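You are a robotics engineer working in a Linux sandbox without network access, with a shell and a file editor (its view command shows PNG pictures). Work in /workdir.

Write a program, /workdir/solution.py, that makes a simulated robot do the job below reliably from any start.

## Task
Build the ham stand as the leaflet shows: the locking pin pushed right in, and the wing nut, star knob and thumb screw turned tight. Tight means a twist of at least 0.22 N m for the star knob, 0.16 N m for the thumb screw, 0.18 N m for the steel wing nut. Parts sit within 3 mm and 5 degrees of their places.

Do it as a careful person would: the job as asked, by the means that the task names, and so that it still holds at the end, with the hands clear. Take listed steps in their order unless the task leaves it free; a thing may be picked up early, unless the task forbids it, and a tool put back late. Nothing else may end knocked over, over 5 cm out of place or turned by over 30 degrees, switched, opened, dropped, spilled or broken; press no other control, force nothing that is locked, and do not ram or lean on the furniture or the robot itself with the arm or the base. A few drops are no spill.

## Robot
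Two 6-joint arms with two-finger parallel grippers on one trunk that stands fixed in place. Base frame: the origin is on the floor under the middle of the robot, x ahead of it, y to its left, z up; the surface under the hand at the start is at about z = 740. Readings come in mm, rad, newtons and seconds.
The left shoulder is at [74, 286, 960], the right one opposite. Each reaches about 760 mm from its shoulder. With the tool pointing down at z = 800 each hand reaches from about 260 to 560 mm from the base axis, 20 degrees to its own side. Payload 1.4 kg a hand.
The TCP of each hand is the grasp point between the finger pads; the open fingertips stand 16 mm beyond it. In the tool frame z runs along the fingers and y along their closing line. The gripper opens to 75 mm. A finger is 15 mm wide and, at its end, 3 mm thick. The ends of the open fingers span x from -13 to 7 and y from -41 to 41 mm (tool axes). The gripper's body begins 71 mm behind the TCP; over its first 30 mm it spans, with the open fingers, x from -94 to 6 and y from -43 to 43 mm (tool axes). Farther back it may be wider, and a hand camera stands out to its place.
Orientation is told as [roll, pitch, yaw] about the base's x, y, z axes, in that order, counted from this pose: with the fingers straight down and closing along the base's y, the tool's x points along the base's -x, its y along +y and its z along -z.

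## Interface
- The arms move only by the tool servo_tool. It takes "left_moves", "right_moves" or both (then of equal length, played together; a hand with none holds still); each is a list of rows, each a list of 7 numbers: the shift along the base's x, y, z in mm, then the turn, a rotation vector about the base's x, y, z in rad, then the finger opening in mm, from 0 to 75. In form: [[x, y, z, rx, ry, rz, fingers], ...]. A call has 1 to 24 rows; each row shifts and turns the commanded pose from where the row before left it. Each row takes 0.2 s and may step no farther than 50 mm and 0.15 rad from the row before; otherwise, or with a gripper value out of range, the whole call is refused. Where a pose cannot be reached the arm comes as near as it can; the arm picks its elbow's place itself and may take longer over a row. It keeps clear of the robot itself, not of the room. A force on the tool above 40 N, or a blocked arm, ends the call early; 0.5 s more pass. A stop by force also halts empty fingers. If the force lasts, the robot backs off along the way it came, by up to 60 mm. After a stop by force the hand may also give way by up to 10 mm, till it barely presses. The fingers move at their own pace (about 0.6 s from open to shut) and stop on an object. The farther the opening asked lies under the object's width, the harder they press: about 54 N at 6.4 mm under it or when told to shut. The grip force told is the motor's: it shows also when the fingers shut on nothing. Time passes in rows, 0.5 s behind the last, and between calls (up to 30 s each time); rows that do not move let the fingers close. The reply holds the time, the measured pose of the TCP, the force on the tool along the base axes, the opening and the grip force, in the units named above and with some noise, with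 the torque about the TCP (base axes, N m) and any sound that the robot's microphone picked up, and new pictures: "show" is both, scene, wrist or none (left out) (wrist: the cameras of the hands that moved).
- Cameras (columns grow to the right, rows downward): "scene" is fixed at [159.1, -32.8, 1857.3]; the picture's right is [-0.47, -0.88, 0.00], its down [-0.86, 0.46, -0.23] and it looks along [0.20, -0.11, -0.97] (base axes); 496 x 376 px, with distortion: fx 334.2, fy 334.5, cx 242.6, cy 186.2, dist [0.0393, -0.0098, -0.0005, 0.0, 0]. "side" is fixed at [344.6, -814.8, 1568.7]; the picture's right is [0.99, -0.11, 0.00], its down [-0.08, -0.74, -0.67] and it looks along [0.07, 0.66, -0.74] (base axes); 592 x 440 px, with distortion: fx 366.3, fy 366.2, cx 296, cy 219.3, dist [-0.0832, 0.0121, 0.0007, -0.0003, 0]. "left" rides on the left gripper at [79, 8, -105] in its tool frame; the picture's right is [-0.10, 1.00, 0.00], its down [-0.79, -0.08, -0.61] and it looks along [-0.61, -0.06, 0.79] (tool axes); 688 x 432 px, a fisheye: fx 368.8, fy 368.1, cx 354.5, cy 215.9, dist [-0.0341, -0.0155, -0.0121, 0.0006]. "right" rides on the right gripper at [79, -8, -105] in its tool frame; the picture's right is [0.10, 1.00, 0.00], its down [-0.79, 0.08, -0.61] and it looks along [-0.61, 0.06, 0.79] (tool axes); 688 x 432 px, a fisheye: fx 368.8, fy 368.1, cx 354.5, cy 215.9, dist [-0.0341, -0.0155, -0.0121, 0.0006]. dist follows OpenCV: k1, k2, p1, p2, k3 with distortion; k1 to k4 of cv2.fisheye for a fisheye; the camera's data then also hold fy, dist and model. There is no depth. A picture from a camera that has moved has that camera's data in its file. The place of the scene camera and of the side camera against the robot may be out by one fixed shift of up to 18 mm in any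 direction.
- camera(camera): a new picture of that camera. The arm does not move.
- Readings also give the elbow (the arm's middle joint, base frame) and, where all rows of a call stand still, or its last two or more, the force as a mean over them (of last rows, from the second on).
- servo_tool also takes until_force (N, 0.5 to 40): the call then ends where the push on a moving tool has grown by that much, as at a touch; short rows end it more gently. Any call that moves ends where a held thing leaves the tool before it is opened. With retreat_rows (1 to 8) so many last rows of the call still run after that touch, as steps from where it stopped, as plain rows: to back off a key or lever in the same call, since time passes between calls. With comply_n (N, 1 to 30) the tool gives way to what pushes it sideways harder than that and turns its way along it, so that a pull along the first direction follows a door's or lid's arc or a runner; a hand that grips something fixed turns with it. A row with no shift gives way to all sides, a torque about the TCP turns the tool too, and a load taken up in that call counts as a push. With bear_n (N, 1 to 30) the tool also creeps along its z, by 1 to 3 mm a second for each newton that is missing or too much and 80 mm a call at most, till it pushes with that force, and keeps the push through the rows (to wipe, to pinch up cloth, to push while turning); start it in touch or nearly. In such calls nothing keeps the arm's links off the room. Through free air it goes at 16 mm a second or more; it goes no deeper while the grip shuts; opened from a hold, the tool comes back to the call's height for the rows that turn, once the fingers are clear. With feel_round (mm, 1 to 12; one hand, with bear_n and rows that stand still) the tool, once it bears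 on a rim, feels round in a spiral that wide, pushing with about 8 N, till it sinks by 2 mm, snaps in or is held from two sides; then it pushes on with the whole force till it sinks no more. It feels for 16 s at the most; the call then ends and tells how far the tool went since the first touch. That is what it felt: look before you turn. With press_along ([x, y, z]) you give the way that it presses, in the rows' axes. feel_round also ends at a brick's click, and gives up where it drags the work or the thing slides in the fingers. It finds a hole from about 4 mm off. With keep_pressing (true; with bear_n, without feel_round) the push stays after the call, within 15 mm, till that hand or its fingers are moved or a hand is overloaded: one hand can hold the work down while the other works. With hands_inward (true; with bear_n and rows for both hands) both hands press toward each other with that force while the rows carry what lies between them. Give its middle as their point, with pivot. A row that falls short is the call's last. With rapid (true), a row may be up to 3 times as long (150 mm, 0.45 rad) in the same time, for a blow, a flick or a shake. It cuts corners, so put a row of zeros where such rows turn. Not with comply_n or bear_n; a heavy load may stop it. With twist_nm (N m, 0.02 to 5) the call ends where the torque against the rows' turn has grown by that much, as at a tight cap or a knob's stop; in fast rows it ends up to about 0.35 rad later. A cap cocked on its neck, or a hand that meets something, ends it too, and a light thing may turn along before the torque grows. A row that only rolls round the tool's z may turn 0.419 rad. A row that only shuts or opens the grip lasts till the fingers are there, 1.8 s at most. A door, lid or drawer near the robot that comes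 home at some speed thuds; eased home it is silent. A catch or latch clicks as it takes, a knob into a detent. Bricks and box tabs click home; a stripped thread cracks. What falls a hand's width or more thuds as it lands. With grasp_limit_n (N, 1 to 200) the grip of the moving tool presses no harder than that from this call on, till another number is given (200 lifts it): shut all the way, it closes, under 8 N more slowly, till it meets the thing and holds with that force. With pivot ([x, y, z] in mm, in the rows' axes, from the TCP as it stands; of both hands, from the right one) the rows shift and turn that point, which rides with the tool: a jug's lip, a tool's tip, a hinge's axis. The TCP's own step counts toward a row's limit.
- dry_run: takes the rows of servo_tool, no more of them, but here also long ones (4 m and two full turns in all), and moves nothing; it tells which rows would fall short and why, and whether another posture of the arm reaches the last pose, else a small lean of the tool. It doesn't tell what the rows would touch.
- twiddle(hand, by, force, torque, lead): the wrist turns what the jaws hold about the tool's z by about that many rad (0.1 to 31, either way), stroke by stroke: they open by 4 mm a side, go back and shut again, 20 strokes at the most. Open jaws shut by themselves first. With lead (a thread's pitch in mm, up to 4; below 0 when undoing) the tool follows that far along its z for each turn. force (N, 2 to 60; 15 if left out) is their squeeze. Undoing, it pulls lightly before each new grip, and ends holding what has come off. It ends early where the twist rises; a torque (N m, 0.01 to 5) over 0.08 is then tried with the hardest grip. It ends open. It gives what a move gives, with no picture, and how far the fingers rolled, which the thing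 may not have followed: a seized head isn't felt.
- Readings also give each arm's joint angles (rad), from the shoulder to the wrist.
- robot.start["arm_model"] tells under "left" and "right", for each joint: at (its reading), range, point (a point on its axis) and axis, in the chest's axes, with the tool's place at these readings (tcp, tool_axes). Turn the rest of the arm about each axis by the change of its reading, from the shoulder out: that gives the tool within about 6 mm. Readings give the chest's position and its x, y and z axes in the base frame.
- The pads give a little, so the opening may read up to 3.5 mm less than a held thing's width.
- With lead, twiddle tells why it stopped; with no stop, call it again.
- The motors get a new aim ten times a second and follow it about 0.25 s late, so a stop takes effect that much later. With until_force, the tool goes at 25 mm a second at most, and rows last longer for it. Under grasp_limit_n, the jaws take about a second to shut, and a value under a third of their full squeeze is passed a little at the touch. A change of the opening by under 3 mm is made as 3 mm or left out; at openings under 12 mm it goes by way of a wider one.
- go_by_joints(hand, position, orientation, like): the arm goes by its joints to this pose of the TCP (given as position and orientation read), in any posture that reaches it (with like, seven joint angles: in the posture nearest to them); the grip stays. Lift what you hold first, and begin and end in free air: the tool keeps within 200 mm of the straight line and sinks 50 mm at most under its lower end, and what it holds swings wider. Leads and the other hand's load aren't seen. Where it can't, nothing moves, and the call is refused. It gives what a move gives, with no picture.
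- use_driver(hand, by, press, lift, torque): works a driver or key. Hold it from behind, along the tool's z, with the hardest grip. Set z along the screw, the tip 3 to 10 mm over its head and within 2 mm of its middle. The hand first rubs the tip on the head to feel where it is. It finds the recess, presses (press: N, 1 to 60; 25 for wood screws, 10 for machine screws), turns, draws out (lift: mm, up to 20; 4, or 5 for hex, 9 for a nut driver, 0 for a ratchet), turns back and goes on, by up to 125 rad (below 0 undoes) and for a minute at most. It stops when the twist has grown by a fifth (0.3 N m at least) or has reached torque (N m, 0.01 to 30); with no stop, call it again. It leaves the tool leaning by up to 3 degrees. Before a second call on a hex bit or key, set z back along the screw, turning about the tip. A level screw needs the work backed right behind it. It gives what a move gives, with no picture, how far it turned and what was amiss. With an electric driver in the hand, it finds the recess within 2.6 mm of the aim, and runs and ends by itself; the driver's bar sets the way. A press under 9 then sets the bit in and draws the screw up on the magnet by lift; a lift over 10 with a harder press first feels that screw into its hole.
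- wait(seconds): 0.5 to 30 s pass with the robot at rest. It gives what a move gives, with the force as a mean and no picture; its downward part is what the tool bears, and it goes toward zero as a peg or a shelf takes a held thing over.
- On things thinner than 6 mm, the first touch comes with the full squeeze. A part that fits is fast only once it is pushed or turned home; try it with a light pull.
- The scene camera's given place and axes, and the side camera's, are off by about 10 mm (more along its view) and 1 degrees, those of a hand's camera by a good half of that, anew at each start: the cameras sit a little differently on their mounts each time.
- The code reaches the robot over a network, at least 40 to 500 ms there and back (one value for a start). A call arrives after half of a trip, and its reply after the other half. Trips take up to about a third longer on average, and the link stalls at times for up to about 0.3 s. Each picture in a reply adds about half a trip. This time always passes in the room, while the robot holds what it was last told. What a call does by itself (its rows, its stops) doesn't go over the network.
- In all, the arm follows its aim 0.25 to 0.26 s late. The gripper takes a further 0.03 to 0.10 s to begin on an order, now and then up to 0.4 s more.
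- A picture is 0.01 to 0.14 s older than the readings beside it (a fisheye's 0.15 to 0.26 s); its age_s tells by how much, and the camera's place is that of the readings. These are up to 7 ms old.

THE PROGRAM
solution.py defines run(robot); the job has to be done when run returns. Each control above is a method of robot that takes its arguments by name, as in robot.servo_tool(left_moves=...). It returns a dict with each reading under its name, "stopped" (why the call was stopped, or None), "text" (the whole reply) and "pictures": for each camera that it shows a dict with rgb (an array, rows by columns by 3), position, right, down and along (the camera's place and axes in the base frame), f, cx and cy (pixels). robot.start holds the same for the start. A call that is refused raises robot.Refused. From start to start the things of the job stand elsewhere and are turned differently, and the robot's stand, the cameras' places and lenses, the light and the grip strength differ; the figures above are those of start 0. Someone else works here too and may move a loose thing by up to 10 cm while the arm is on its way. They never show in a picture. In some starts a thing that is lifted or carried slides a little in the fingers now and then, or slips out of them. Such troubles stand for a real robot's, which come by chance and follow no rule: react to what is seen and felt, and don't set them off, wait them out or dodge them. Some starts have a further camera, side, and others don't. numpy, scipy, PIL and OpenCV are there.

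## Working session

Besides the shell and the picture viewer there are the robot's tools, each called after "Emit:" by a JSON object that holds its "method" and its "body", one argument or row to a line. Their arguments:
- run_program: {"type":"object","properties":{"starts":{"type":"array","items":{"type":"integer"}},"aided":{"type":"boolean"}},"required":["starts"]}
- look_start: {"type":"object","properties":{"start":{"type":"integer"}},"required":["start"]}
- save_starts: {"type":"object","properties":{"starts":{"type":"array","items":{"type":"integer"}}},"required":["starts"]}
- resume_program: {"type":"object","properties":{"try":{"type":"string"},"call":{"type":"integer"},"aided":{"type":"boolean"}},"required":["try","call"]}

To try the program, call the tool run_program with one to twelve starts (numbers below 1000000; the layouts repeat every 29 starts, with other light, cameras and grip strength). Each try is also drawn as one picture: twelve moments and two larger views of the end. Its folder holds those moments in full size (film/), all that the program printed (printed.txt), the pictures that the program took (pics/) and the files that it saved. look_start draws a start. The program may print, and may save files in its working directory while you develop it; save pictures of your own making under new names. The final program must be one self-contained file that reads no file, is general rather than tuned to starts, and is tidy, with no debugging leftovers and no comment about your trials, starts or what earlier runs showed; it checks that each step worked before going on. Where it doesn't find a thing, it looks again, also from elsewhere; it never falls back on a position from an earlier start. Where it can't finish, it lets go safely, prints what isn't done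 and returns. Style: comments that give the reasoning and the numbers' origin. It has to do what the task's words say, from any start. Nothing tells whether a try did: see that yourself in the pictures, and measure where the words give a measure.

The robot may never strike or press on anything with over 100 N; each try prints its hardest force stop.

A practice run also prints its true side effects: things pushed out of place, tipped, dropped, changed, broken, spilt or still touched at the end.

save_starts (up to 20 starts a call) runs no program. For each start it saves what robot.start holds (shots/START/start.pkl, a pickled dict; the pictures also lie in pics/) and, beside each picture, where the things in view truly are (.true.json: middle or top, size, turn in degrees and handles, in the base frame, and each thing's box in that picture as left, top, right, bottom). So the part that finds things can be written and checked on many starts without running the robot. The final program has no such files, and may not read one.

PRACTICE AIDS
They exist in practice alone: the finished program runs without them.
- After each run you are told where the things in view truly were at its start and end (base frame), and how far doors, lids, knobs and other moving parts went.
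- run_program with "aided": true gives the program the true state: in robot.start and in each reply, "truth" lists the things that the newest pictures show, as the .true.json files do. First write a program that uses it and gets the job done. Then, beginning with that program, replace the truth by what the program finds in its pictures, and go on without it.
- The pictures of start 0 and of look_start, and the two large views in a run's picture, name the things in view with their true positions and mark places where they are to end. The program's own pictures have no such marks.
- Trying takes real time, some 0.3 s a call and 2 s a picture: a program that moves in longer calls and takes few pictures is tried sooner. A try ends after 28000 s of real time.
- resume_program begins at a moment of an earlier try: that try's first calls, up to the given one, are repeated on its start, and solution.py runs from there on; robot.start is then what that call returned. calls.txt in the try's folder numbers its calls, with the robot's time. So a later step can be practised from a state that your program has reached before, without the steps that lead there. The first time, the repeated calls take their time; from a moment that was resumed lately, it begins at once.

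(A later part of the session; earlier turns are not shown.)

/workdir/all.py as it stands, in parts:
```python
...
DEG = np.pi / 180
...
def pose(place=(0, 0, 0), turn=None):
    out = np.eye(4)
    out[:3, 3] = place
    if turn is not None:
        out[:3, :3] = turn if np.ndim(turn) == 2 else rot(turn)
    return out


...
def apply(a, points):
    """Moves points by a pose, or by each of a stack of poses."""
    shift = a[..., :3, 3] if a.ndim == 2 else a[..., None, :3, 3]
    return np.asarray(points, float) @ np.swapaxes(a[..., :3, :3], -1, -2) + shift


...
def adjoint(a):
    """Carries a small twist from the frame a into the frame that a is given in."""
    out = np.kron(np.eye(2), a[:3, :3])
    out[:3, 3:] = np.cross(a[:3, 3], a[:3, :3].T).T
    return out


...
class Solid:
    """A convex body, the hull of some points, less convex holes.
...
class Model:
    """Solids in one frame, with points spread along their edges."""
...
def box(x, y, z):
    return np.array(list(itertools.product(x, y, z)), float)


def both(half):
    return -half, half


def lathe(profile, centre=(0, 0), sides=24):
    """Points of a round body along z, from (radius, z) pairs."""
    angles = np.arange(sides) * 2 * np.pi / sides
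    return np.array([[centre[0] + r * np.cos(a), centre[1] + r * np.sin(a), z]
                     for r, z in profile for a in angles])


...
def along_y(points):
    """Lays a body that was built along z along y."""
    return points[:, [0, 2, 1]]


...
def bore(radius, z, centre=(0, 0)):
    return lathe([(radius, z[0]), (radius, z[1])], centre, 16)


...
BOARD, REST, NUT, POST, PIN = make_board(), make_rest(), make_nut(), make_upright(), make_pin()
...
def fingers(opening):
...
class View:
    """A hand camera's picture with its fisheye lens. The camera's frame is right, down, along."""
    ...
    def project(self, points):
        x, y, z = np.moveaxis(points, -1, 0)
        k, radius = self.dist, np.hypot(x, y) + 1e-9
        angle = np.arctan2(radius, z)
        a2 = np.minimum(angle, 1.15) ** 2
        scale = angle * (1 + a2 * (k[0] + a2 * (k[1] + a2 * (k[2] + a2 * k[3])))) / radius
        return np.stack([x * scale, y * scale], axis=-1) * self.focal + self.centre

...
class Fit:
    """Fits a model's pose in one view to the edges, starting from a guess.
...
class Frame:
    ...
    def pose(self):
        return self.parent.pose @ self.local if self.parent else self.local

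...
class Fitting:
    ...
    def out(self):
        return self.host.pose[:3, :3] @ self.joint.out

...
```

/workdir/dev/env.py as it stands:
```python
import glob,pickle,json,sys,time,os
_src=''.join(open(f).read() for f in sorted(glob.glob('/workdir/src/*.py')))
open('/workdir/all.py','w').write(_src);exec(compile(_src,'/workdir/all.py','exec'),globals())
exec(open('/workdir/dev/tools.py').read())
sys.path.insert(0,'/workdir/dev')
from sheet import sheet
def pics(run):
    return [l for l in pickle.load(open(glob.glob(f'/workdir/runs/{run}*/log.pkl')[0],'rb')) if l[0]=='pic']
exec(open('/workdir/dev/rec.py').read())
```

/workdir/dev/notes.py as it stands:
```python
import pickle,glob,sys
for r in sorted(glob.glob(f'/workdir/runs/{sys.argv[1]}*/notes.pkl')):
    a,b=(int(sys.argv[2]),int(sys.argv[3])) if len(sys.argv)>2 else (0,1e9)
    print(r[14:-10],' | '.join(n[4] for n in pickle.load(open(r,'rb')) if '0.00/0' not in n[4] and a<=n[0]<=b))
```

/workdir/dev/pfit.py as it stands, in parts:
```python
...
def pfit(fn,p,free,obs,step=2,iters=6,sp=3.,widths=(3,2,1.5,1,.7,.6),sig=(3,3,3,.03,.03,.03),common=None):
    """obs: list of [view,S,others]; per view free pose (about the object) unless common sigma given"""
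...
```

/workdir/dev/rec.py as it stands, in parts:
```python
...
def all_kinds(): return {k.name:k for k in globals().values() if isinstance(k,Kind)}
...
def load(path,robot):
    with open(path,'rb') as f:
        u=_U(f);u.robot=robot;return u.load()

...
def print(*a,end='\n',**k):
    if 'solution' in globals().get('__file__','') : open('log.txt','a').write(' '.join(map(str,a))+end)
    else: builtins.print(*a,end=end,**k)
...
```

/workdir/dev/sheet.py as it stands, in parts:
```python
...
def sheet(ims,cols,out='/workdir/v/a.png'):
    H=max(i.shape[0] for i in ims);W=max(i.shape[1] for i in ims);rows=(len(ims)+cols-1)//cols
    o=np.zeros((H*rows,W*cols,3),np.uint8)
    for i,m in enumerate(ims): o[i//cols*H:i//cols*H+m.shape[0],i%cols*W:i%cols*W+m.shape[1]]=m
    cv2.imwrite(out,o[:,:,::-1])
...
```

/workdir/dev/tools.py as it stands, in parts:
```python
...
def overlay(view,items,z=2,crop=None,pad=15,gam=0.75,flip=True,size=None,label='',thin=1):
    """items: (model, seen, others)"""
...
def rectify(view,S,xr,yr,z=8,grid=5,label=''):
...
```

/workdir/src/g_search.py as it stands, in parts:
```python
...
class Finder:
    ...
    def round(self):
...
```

```bash
cd /workdir && cat runs/038*/log.txt | cut -c1-300; python dev/notes.py 038
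```

```text
alike [106.3 102.6]
[(np.float64(0.56), -0.07, 104), (np.float64(0.56), -0.06, -158), (np.float64(0.54), -0.11, -176), (np.float64(0.54), -0.08, -88), (np.float64(0.51), 0.24, -124), (np.float64(0.51), 0.23, -34)]
board 1,-0,2 -0 | aflet -1,6,4 2 | older -1,1,0 0 | n arm -2,-1,0 0 | right 1,1,0 0 | g pin 1,-2,-0 1 |  ring -2,2,0 -0 |  rest 1,-1,0 0 |  knob -2,-2,0 -29 | screw -1,1,0 2 | g nut 1,-0,-1 -6 n=11
== ck loc2 call 481
left right [[  0.38   0.    -0.92   4.62]
 [  0.    -1.     0.     0.  ]
 [ -0.92   0.    -0.38 101.91]
 [  0.     0.     0.     1.  ]]
== ck hover2 call 519
enter 0 1.0 3.5
enter 1 -6.4 0.8
sink 0 [23.   0.2]
sink 0 [13.2  0.4]
sink 0 [1.5 1.6]
free [ 0.1  0.1  1.  -0.2  0.2 -0.4] upright in board [150.   -0.6 116. ] yaw 179 tilt 0 foot [764.0, 949.0]
== ck done2 call 566
alike [40.3]
board 1,-0,2 -0 | aflet -1,5,4 2 | older -0,1,0 0 | n arm -3,-1,0 0 | right 2,0,0 0 | g pin -1,-2,-1 0 |  ring -1,2,0 -0 |  rest 1,-1,-0 0 |  knob -3,-2,0 -29 | screw -0,0,0 2 | g nut 1,-0,-2 -5 n=11
111
== ck pin call 580
calls 112 pics 0 real 142 robot 125 clock 1217.1
038_start3 l4:oard 0.65/128/3 d4.3/0.5 | l4:rest 0.47/136/4 d0.7/0.1 | l4: nut 0.33/22/0 d0.0/0.0 | r12:oard 0.91/21/0 d1.4/0.2 | r12:rest 0.56/98/1 d0.4/0.1 | l12:ight 0.60/190/2 d2.2/0.5 | l12:ight 0.60/190/0 d0.3/0.0 | l12:ight 0.58/190/0 d0.3/0.0 | l12:ight 0.58/173/9 d2.8/0.8 | l12:ight 0.59/173/1 d0.8/0.2 | l12:ight 0.59/173/1 d0.8/0.2 | r12:ight 0.56/86/1 d2.3/0.2 | r12:ight 0.56/86/0 d1.0/0.1 | r12:ight 0.56/86/0 d1.0/0.1 | l16:ight 0.57/175/3 d2.3/0.5 | l18:ight 0.62/193/2 d1.0/0.3 | l27:ight 0.64/171/0 d1.1/0.9 | l29:ight 0.64/166/0 d0.6/1.0 | l36:ight 0.57/167/7 d4.5/1.0 | l38:ight 0.67/149/9 d3.7/0.3 | l40:ight 0.79/118/1 d0.3/0.2 | l47:ight 0.74/103/0 d0.9/0.3 | l52:ight 0.67/103/1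 d0.6/2.2 | r53:oard 0.66/372/16 d5.9/1.0 | r53:rest 0.55/124/1 d0.3/0.1 | r53: nut 0.36/28/0 d0.1/0.2 | r53:ight 0.39/225/3 d5.1/0.4 | l63:ight 0.68/102/0 d0.3/0.1 | r64:oard 0.66/372/2 d0.6/0.0 | r64:rest 0.53/124/0 d0.2/0.0 | r64: nut 0.30/27/0 d0.0/0.1 | r64:ight 0.46/200/13 d5.7/0.8 | l67:ight 0.65/102/0 d0.3/0.3 | r68:oard 0.65/372/1 d0.2/0.0 | r68:rest 0.55/123/0 d0.3/0.0 | r68: nut 0.35/27/0 d0.0/0.1 | r68:ight 0.61/192/21 d7.0/1.3 | l79:ight 0.72/104/1 d0.5/0.4 | l79:oard 0.87/6/2 d2.2/0.3 | r80:oard 0.66/335/2 d0.5/0.1 | r80:rest 0.53/123/0 d0.2/0.0 | r80: nut 0.38/27/0 d0.0/0.2 | r80:ight 0.55/176/13 d6.7/1.1 | l82:ight 0.71/102/0 d0.4/0.0 | l82:oard 0.77/20/1 d0.7/0.2 | r83:oard 0.66/342/1 d0.4/0.1 | r83:rest 0.53/123/1 d0.2/0.0 | r83: nut 0.34/27/0 d0.1/0.2 | r83:ight 0.54/174/23 d3.2/0.7 | l85:ight 0.67/103/1 d0.6/0.7 | l85:oard 0.75/46/2 d1.2/0.1 | r86:oard 0.66/340/1 d0.3/0.0 | r86:rest 0.54/117/0 d0.2/0.0 | r86: nut 0.39/27/0 d0.0/0.2 | r86:ight 0.50/164/12 d1.3/0.9 | l90:ight 0.67/91/1 d0.4/1.2 | l90:oard 0.63/86/1 d1.1/0.2 | r91:oard 0.65/335/0 d0.3/0.0 | r91:rest 0.54/108/0 d0.2/0.0 | r91: nut 0.35/27/0 d0.1/0.1 | r91:ight 0.51/168/9 d1.1/1.0 | l96:oard 0.78/23/2 d1.4/0.2 | l96:ight 0.55/159/3 d1.3/0.4 | r97:oard 0.67/349/1 d0.3/0.0 | r97:ight 0.59/209/25 d1.5/0.5 | r97:rest 0.52/123/0 d0.2/0.0 | r97: nut 0.38/27/0 d0.0/0.1 | r101:oard 0.70/354/6 d4.9/0.6 | r101:ight 0.67/78/2 d0.7/0.1 | r101:rest 0.59/86/0 d0.1/0.0 | r101: nut 0.47/22/0 d0.0/0.1 | l105:oard 0.91/35/2 d1.7/0.2 | r105: pin 0.60/112/9 d4.0/2.3 | r105: pin 0.62/112/1 d0.6/0.3 | l105: pin 0.45/107/3 d3.2/0.2 | l105: pin 0.45/106/0 d0.3/0.1 | l107:oard 0.56/229/4 d2.1/0.3 | l107:ight 0.64/149/14 d1.7/0.2 | r111:oard 0.56/335/7 d3.7/0.6 | r111:ight 0.58/46/8 d1.0/0.0 | r111:rest 0.45/111/0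 d0.1/0.0 | r111: nut 0.39/29/0 d0.0/0.0
```

```bash
cd /workdir && export OMP_NUM_THREADS=1; python dev/show.py 038 big ight pad20 64 68 97 107 | head
```

```text
(no output)
```

View /workdir/v/a.png

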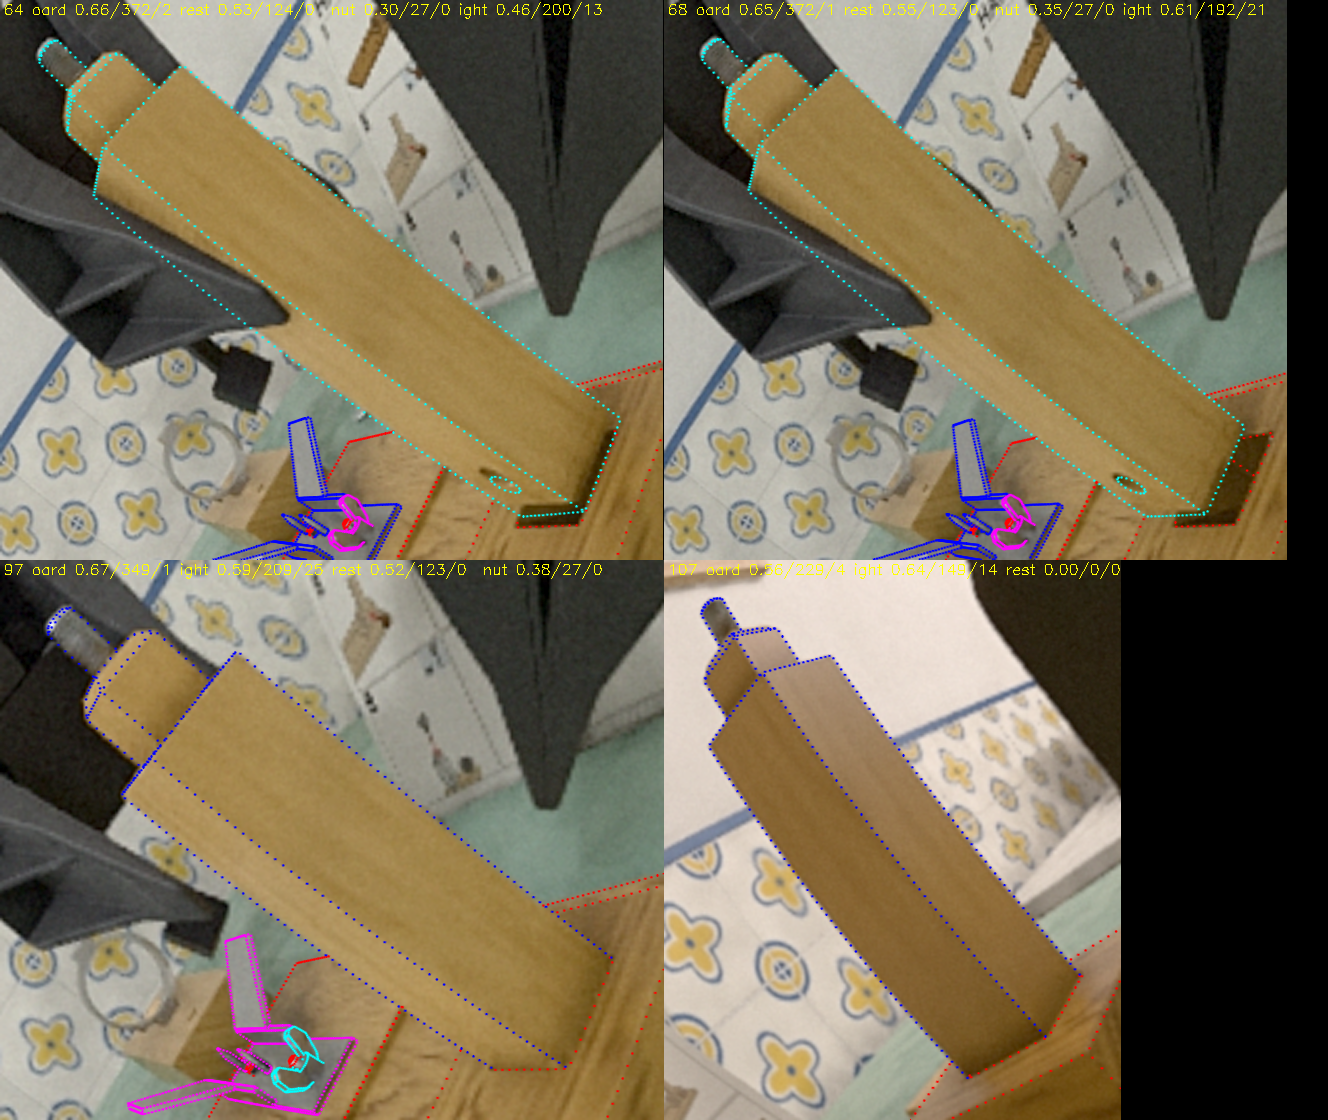

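```bash
cd /workdir && export OMP_NUM_THREADS=1; cat dev/pfit.py; sed -n 1,30p dev/pm.py; cat dev/tools.py; python dev/show.py 038 full 107 111 36 38
```

```text
from env import *
import env
def bodies(solids): return [(b,b is s) for s in solids for b in (s,*s.holes)]
def topo(solids,step):
    T=[]
    for k,(body,own) in enumerate(bodies(solids)):
        for i,j,n1,n2 in body.edges:
            if n1@n2<np.cos(35*DEG) or own:
                c=max(1,round(norm(body.points[j]-body.points[i])/step))
                T+=[(k,i,j,s) for s in (np.arange(c)+.5)/c]
    return T
def tpts(solids,T):
    B=[b.points for b,_ in bodies(solids)]
    return np.array([B[k][i]*(1-s)+B[k][j]*s for k,i,j,s in T])
class DarkMask:
    "occluder from a static mask; used with identity pose"
    def __init__(s,view,grow=4):
        m=(view.rgb.max(2)<115).astype(np.uint8);m[290:,:]=m[290:,:];m[:165]=0
        m=cv2.morphologyEx(m,cv2.MORPH_OPEN,np.ones((3,3)))
        n,l,st,_=cv2.connectedComponentsWithStats(m);m=(l==l[425,350]).astype(np.uint8)
        s.m=cv2.dilate(m,np.ones((2*grow+1,)*2));s.v=view
    def hides(s,eye,pts,grow):
        p=s.v.project(pts).round().astype(int);return s.m[p[:,1].clip(0,431),p[:,0].clip(0,687)]>0
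_P=pics('008');MASK={'right':[(DarkMask(View(_P[80][3])),np.eye(4),0)],'left':[(DarkMask(View(_P[85][3])),np.eye(4),0)]}
def pfit(fn,p,free,obs,step=2,iters=6,sp=3.,widths=(3,2,1.5,1,.7,.6),sig=(3,3,3,.03,.03,.03),common=None):
    """obs: list of [view,S,others]; per view free pose (about the object) unless common sigma given"""
    p=dict(p);n=len(free)
    for it in range(iters):
        so=fn(p);M=Model(so,step);T=topo(so,step);assert len(T)==len(M.points)
        D=[(tpts(fn({**p,k:p[k]+.01}),T)-M.points)/.01 for k in free]
        w=widths[min(it,len(widths)-1)];Js=[];pk=[];W=[]
        N=n+(6*len(obs) if common is None else 6)
        for a,(v,S,o) in enumerate(obs):
            e=Edges(v,M,S,o,int(3*w+2))
            J=np.zeros((len(e.index),N))
            for k in range(n): J[:,k]=((v.project(apply(S,e.points+.01*D[k][e.index]))-e.pixels)*e.normals).sum(1)/.01*sp
            for k in range(6):
                d=np.zeros(6);d[k]=(common or sig)[k]*.01;J[:,n+(6*a if common is None else 0)+k]=e.shift(S@from_twist(d))/.01
            Js.append(J);pk.append(peaks(e.contrast,e.offsets));W.append(e.weight)
        J=np.vstack(Js);pl=np.vstack([a for a,b in pk]);st=np.vstack([b for a,b in pk]);W=np.concatenate(W);x=np.zeros(N)
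        for _ in range(8):
            miss=pl-(J@x)[:,None];ch=st*np.exp(-.5*(miss/w)**2);tot=ch.sum(1);miss=(ch*miss).sum(1)/(tot+1e-9)
            tr=W*tot**2/(tot+.1)/np.maximum(tot,.5);H=J.T@(J*tr[:,None])+np.eye(N);x+=np.linalg.solve(H,J.T@(tr*miss)-x)
        for k in range(n):p[free[k]]+=x[k]*sp
        for a,o in enumerate(obs): o[1]=o[1]@from_twist((x[n+6*a:n+6*a+6]*sig) if common is None else x[n:]*common)
    sd=np.sqrt(np.diag(np.linalg.inv(H)))[:n]*sp
    print('support',round((W@ch.max(1))/W.sum(),3),'rms',round(np.sqrt(tr@miss**2/tr.sum()),3),', '.join(f'{k}={p[k]:.2f}({s:.2f})' for k,s in zip(free,sd)))
    return p
from pfit import *
def board(p):
    T=p['T'];bx=p['bx'];b=p['b'];m=p['m'];H=p['H']
    rec=Solid(box((p['r0'],p['r1']),both(p['rw']),(T-p['rd'],T)))
    cross=[Solid(along_y(lathe([(p['hr'],s*m),(p['hr'],s*p['by'])],(bx,p['hz']),16))) for s in(-1,1)]
    mort=Solid(box((bx-m,bx+m),both(m),(p['mz'],H)))
    return [Solid(box(both(200),both(p['W']),(p['F'],T)),[rec]),Solid(box((bx-b,bx+b),both(p['by']),(T,H)),[mort]+cross),
      Solid(lathe([(p['pr'],T),(p['pr'],T+p['ph']-1),(p['pr']-1,T+p['ph'])],(p['px'],0),16)),
      Solid(lathe([(p['sr'],T),(p['sr'],T+p['sh']-1.5),(p['sr']-1.5,T+p['sh'])],(p['sx'],0),16))]
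PB=dict(T=24,H=64,W=80,F=3,mz=24,bx=150,b=35,by=35,m=15.5,r0=-25,r1=100,rw=45,rd=6,hr=5,hz=44,pr=4,ph=8,px=-152,sr=4,sh=18,sx=-70)
PB.update(F=6,mz=24,m=15.3,r0=-25,r1=95.3,rw=46.1,rd=0.2,hr=4.3,hz=46,pr=4,ph=9,px=-150,sr=3.2,sx=-68,b=34.8,by=34.8,W=79.9)
def mir(o): return [(-x,z) for x,z in o]
def nut(p):
    o=[(p['a0'],p['z0']),(p['x1'],p['z1']),(18,p['z2']),(p['x3'],p['z3']),(p['x4'],21),(p['x5'],p['z5']),(p['a0'],p['z6'])]
    return [Solid(lathe([(p['r0'],0),(p['r1'],p['h'])],sides=20),[Solid(lathe([(p['hr'],0),(p['hr'],p['h'])],sides=12))]),Solid(plate(o,both(p['t']))),Solid(plate(mir(o),both(p['t'])))]
PN=dict(a0=5.5,z0=2,x1=12,z1=6,z2=14,x3=17.3,z3=18.5,x4=14,x5=11,z5=19.5,z6=9,r0=7,r1=6.5,h=10,hr=3.2,t=1.7)
def screw(p):
    o=[(p['x0'],p['c1']),(17,p['z1']),(17,p['z2']),(p['x3'],p['z3']),(p['x4'],65)]
    return [Solid(lathe([(p['r']-.8,0),(p['r'],1),(p['r'],p['c0'])],sides=16)),Solid(lathe([(p['R'],p['c0']),(p['R'],p['c1'])],sides=20)),Solid(plate(o+mir(o),both(p['t'])))]
PS=dict(x0=7,c0=38,c1=44,z1=54,z2=60,x3=15.5,z3=63.3,x4=12,r=3.5,R=8,t=2.5)
def knob(p):
    S=[Solid(lathe([(p['r'],0),(p['r'],p['z0'])]))]
    def ring(a,z,k):
        return [[k*r*np.cos(a+s*b),k*r*np.sin(a+s*b),z] for r,b in((p['R'],4*DEG),(p['R1'],13*DEG),(p['R2'],30*DEG)) for s in(-1,1)]
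    for i in range(6):
        a=i*60*DEG
        S.append(Solid(ring(a,p['z0'],1)+ring(a,p['z1'],1)+ring(a,p['H'],p['k']/20)+[[-3*np.cos(a),-3*np.sin(a),p['z0']],[-3*np.cos(a),-3*np.sin(a),p['H']]]))
    return S
PK=dict(r=14,z0=10,z1=20,H=23,R=20,R1=18.7,R2=16.3,k=17)
def pin(p):
import glob,pickle,json,sys,time,os
np.set_printoptions(precision=3,suppress=True,linewidth=200)
def overlay(view,items,z=2,crop=None,pad=15,gam=0.75,flip=True,size=None,label='',thin=1):
    """items: (model, seen, others)"""
    P=[Edges(view,m,s,o,2).pixels[::thin] for m,s,o in items]
    A=np.vstack(P+[np.zeros((0,2))])
    if crop is None:
        if len(A)==0: crop=(0,0,688,432)
        else: crop=(*np.maximum(A.min(0)-pad,0).astype(int),*np.minimum(A.max(0)+pad,view.size).astype(int))
    x0,y0,x1,y1=crop
    if size: z=min(size[0]/(x1-x0),size[1]/(y1-y0))
    m=cv2.resize(view.rgb[y0:y1,x0:x1],None,fx=z,fy=z,interpolation=cv2.INTER_CUBIC)
    m=(255*(m/255.)**gam).astype(np.uint8)
    for k,p in enumerate(P):
        for u,v in (p-[x0,y0]+0.5)*z-0.5:
            cv2.circle(m,(int(u*8),int(v*8)),5,[(255,0,0),(0,0,255),(255,0,255),(0,255,255),(255,255,0)][k%5],-1,cv2.LINE_AA,3)
    if flip: m=np.ascontiguousarray(m[::-1,::-1])
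    cv2.putText(m,str(label),(3,14),0,0.5,(255,255,0))
    return m
def rectify(view,S,xr,yr,z=8,grid=5,label=''):
    "plane z=0 of the frame S (in camera)"
    u,v=np.meshgrid(np.arange(xr[0],xr[1],1/z),np.arange(yr[1],yr[0],-1/z))
    px=view.project(apply(S,np.dstack([u,v,0*u]))).astype(np.float32)
    m=cv2.remap(view.rgb,px[...,0],px[...,1],cv2.INTER_CUBIC);m=(255*(m/255.)**.7).astype(np.uint8)
    for x in range(int(np.ceil(xr[0]/grid))*grid,xr[1],grid):
        for y in range(int(np.ceil(yr[0]/grid))*grid,yr[1],grid):
            cv2.circle(m,(int((x-xr[0])*z),int((yr[1]-y)*z)),1,(255,0,0) if x==0 or y==0 else (0,0,255),-1)
    cv2.putText(m,str(label),(3,14),0,0.5,(255,255,0));return m
```

View /workdir/v/a.png

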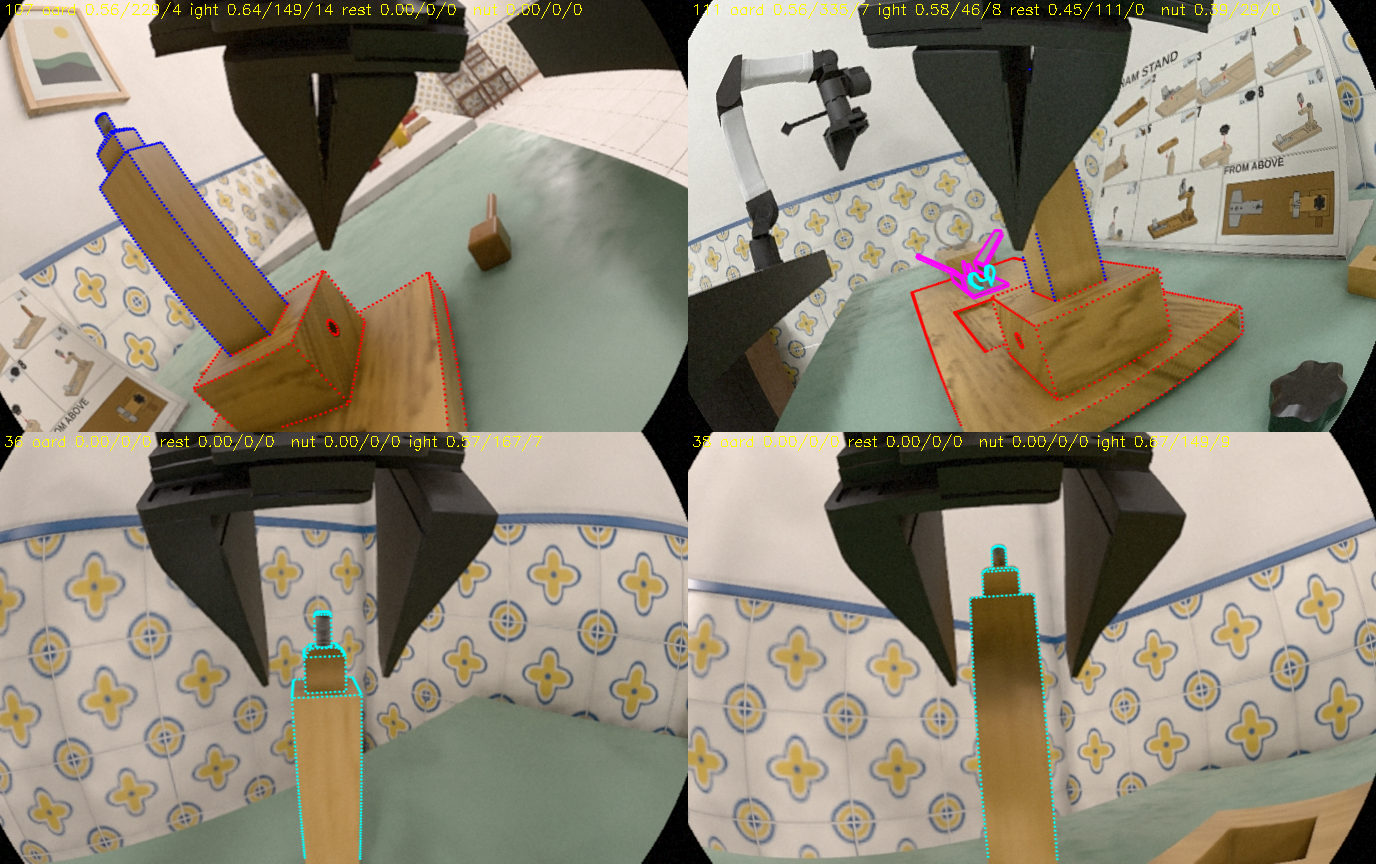

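```bash
cd /workdir && export OMP_NUM_THREADS=1; cat > dev/g1.py <<'EOF'
from pfit import *
def obs_of(run,name,calls):
    run=glob.glob(f'/workdir/runs/{run}*')[0];log=pickle.load(open(run+'/rec.pkl','rb'));N=pickle.load(open(run+'/notes.pkl','rb'));K=all_kinds();out=[]
    for c in calls:
        notes={n[2]:n for n in N if n[0]==c};n=notes[name];p=log[c][2]['pictures'][n[1]]
        out.append([View({**p,'rgb':cv2.imdecode(p['rgb'],-1)}),n[3],[(fingers(round(n[6]*2)/2),n[5],1)]+[(K[o[2]].model,o[3],-.3) for o in notes.values() if o is not n]])
    return out
def post(p):
    return [Solid(np.vstack([box(both(15),both(15),(p['c'],p['L'])),box(both(15-p['c']),both(15-p['c']),(0,))]),[Solid(along_y(bore(p['hr'],both(15),(0,p['hz']))))]),
        Solid(np.vstack([box(both(p['t']),both(p['t']),(p['L'],p['t1'])),box(both(p['u']),both(p['u']),(p['t2'],))])),
        Solid(lathe([(p['r'],p['t2']),(p['r'],184),(p['r']-1,185)],sides=16))]
if __name__=='__main__':
    O=obs_of('038','upright',[16,18,27,36,38,53,64,68,80,97,107])
    p=pfit(post,dict(c=.5,L=150,hr=4.3,hz=22,t=9,t1=166.3,u=6,t2=169.5,r=3.8),['L','hr','hz','t','t1','u','t2','r'],O,iters=8)
    M=Model(post(p));sheet([overlay(v,[(M,S,o)],size=(480,440)) for v,S,o in O[5:]],3)
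EOF
python dev/g1.py
```

```text
support 0.617 rms 0.368 L=149.95(0.11), hr=3.34(0.41), hz=20.06(0.59), t=8.95(0.04), t1=165.62(0.29), u=6.98(0.12), t2=168.94(0.10), r=3.39(0.05)
```

View /workdir/v/a.png

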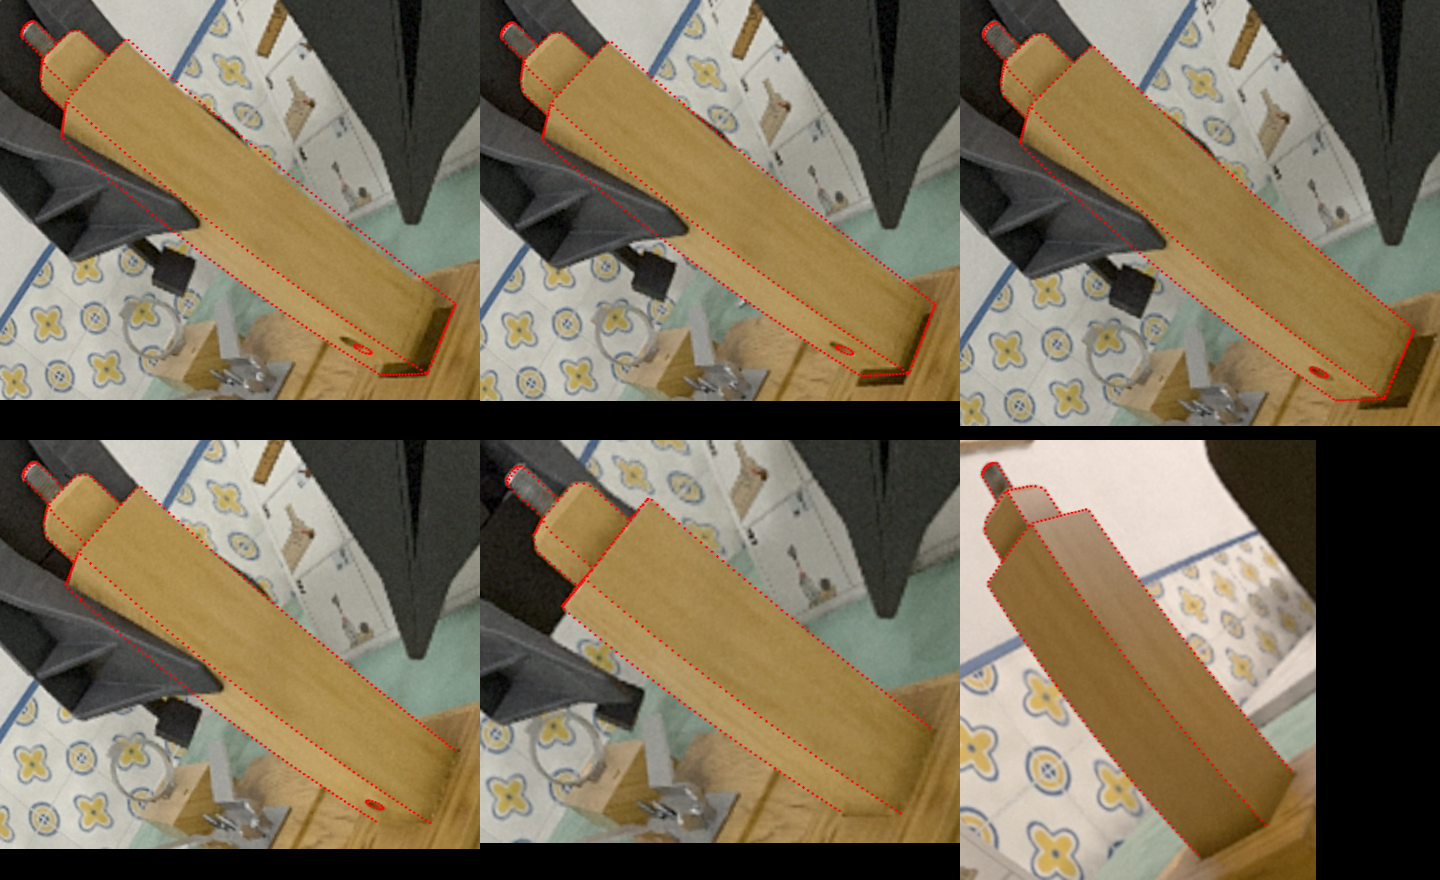

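```bash
cd /workdir && export OMP_NUM_THREADS=1; cat > dev/g2.py <<'EOF'
from g1 import *
O=obs_of('038','upright',[53,68,64,27]);out=[]
for v,S,o in O:
    c=v.project(apply(S,[0,0,15])).astype(int)
    out.append(overlay(v,[(POST.model,S,o)],crop=(max(c[0]-50,0),max(c[1]-42,0),c[0]+50,c[1]+42),z=7,thin=10**6))
sheet(out,2)
EOF
python dev/g2.py
```

```text
(no output)
```

View /workdir/v/a.png

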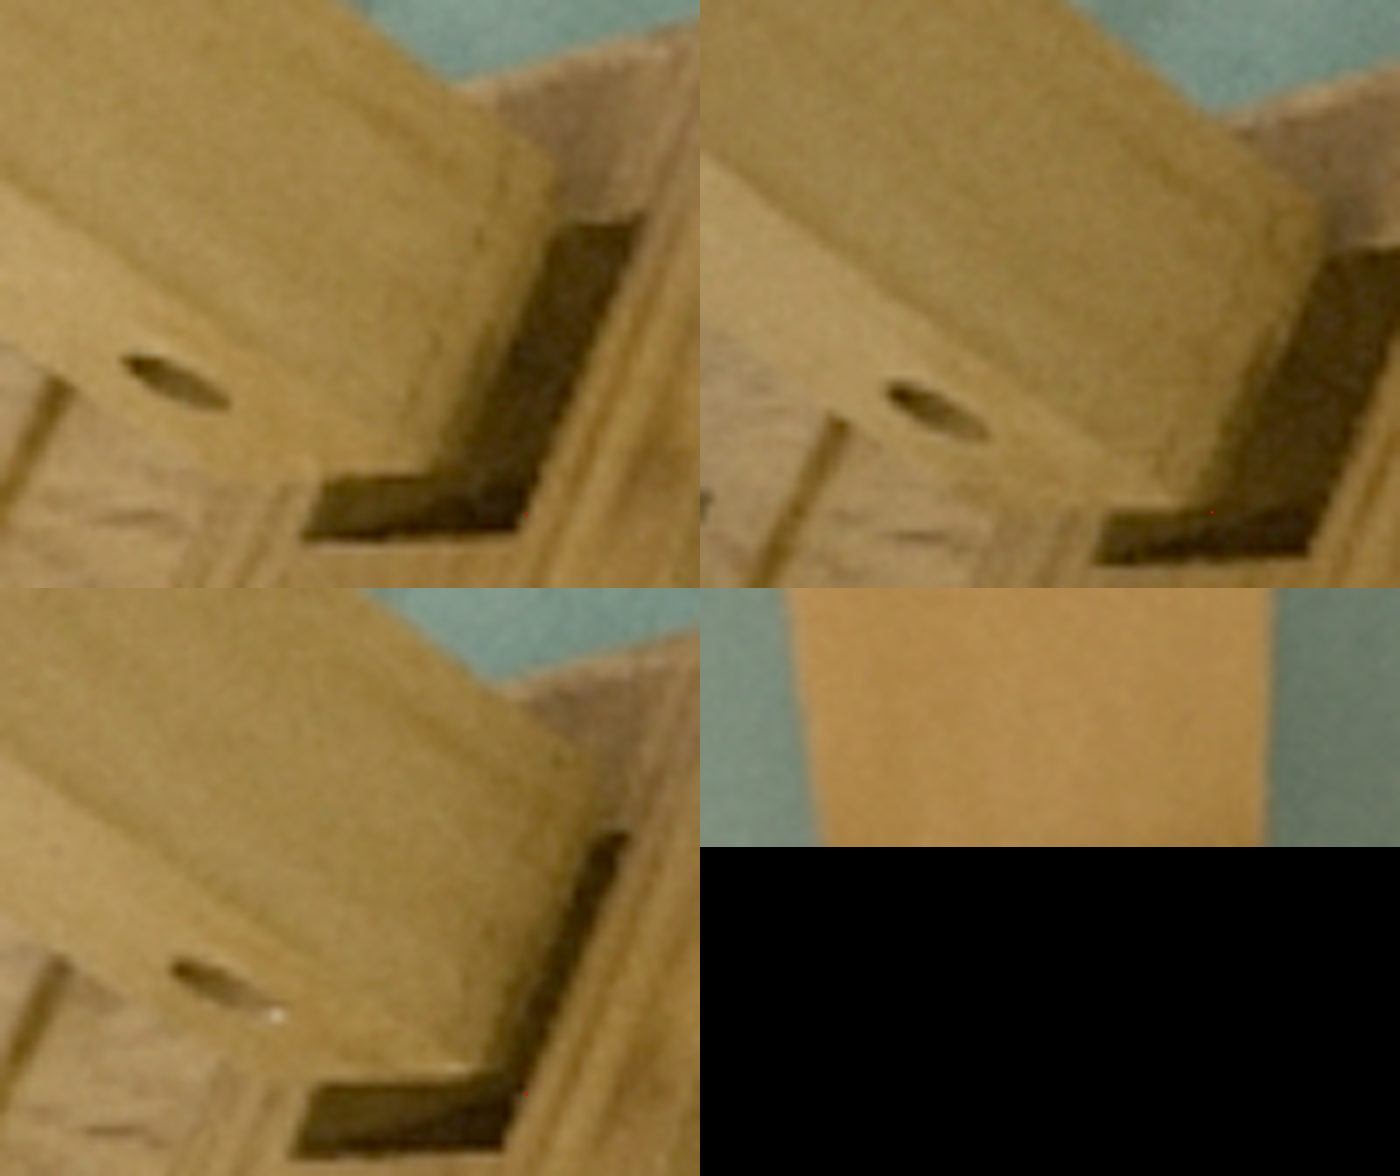

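```bash
cd /workdir && export OMP_NUM_THREADS=1; sed -i "s/box(both(15-p\['c'\]),both(15-p\['c'\]),(0,))/box(both(p['w']),both(p['w']),(0,))/; s/dict(c=.5,L=150,hr=4.3,hz=22,t=9,t1=166.3,u=6,t2=169.5,r=3.8),\['L',/dict(c=3.5,w=13,L=150,hr=4.3,hz=22,t=9,t1=165.6,u=7,t2=169,r=3.5),['c','w','L',/" dev/g1.py; sed -i "s/^    p=pfit/    for o in O[5:8]: o[1]=o[1]@pose((0,0,3*(o is not O[7])))\n    p=pfit/" dev/g1.py; python dev/g1.py
```

```text
support 0.656 rms 0.356 c=4.70(2.99), w=16.83(0.28), L=149.53(0.12), hr=4.18(0.28), hz=17.60(0.43), t=9.02(0.04), t1=165.22(0.29), u=7.02(0.13), t2=168.65(0.11), r=3.42(0.05)
```

View /workdir/v/a.png

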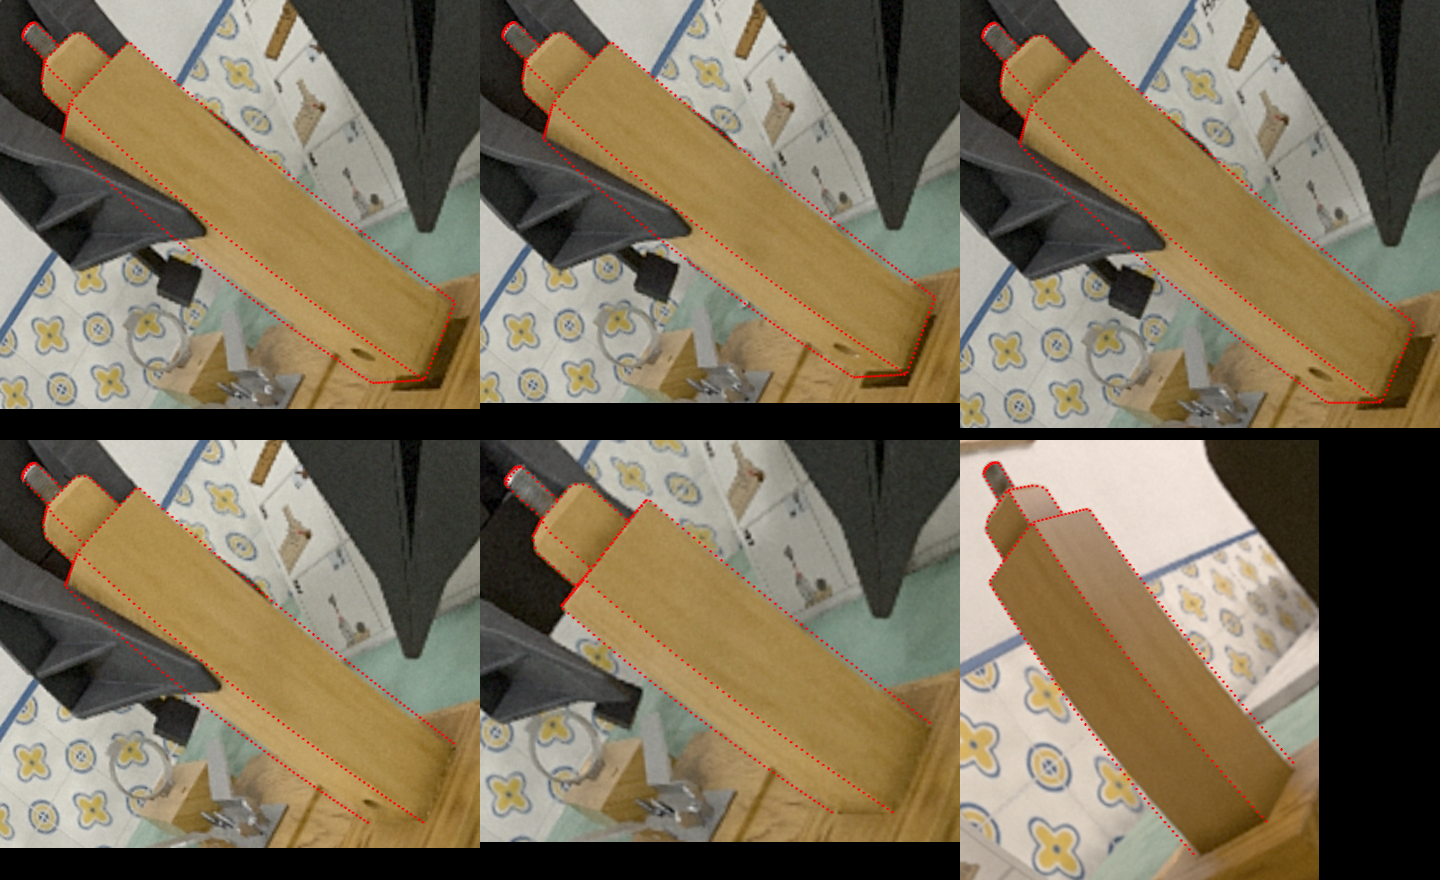

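```bash
cd /workdir && export OMP_NUM_THREADS=1; cat > dev/g2.py <<'EOF'
from g1 import *
O=obs_of('038','upright',[53,68,64]);out=[]
for hz,c,w in ((22,4,13),(20,4,13)):
  M=Model(post(dict(c=c,w=w,L=150,hr=4.3,hz=hz,t=9,t1=165.5,u=7,t2=169,r=3.5)))
  for v,S,o in O:
    root=adjoint(pose((0,0,130)))*[2,2,2,.02,.02,.02];f=Fit(v,M,S,root@root.T,o);print(f.support,f.twist);S=f.seen
    c=v.project(apply(S,[0,0,15])).astype(int)
    out.append(overlay(v,[(M,S,o)],crop=(max(c[0]-48,0),max(c[1]-42,0),c[0]+48,c[1]+42),z=5))
sheet(out,3)
EOF
python dev/g2.py
```

```text
0.5172908160125632 [ 8.998 -2.927  1.655 -0.01  -0.034  0.014]
0.5574108065795129 [ 2.463 -1.119  0.083 -0.012 -0.024  0.003]
0.5366761872868552 [ 2.949 -1.416  0.325 -0.01  -0.021  0.001]
0.528091816579533 [ 9.007 -2.951  1.66  -0.01  -0.034  0.014]
0.5643794453362599 [ 2.442 -1.104  0.076 -0.012 -0.024  0.003]
0.5456533049311999 [ 2.979 -1.455  0.321 -0.011 -0.021  0.   ]
```

View /workdir/v/a.png

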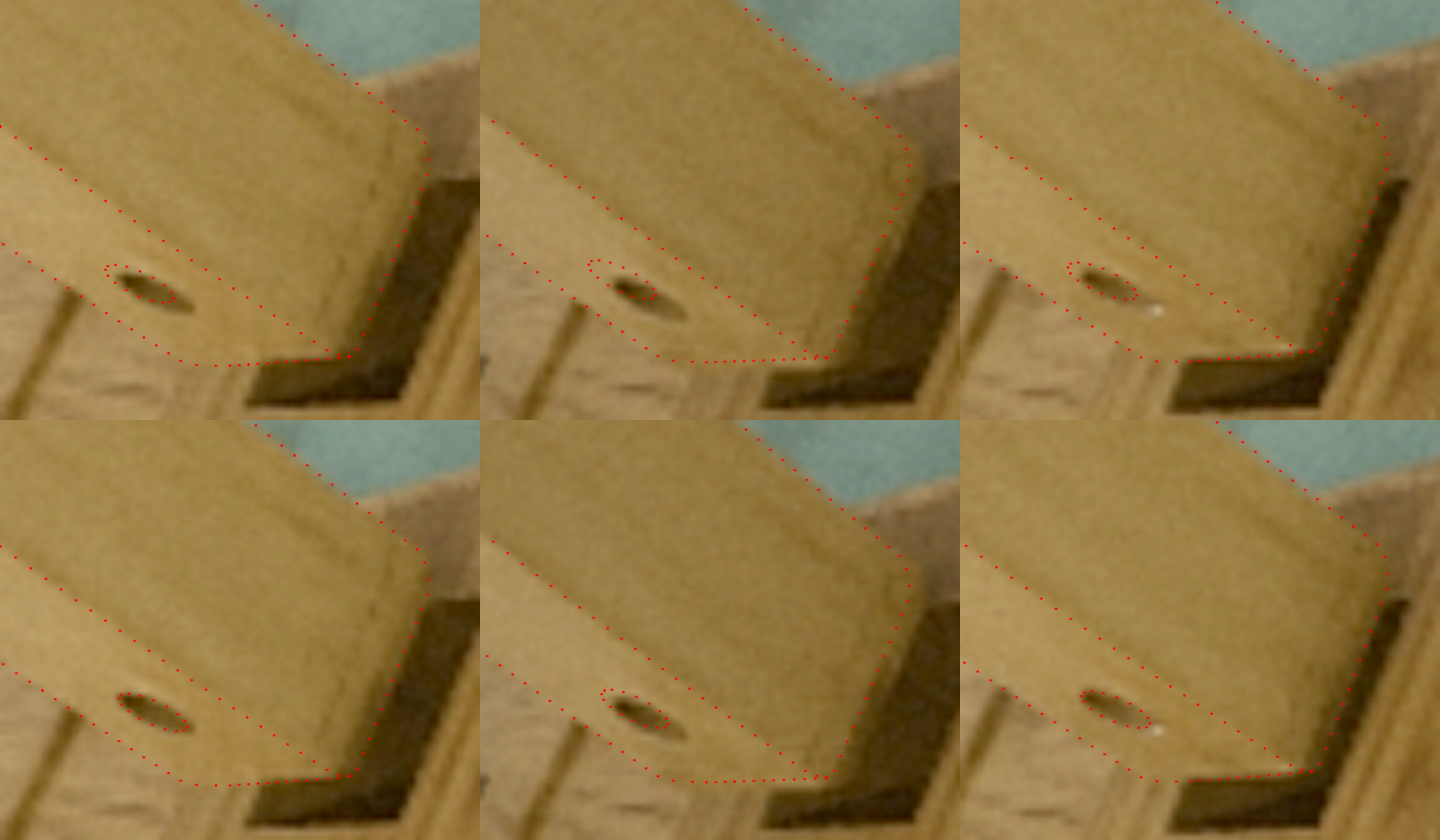

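```bash
cd /workdir && export OMP_NUM_THREADS=1; cat > dev/g2.py <<'EOF'
from g1 import *
O=obs_of('038','board',[107,111,101]);out=[]
for v,S,o in O:
    out.append(rectify(v,S@pose((150,-34.8,0),90*DEG*X),(-40,40),(15,70),z=6))
sheet(out,3)
EOF
python dev/g2.py
```

```text
(no output)
```

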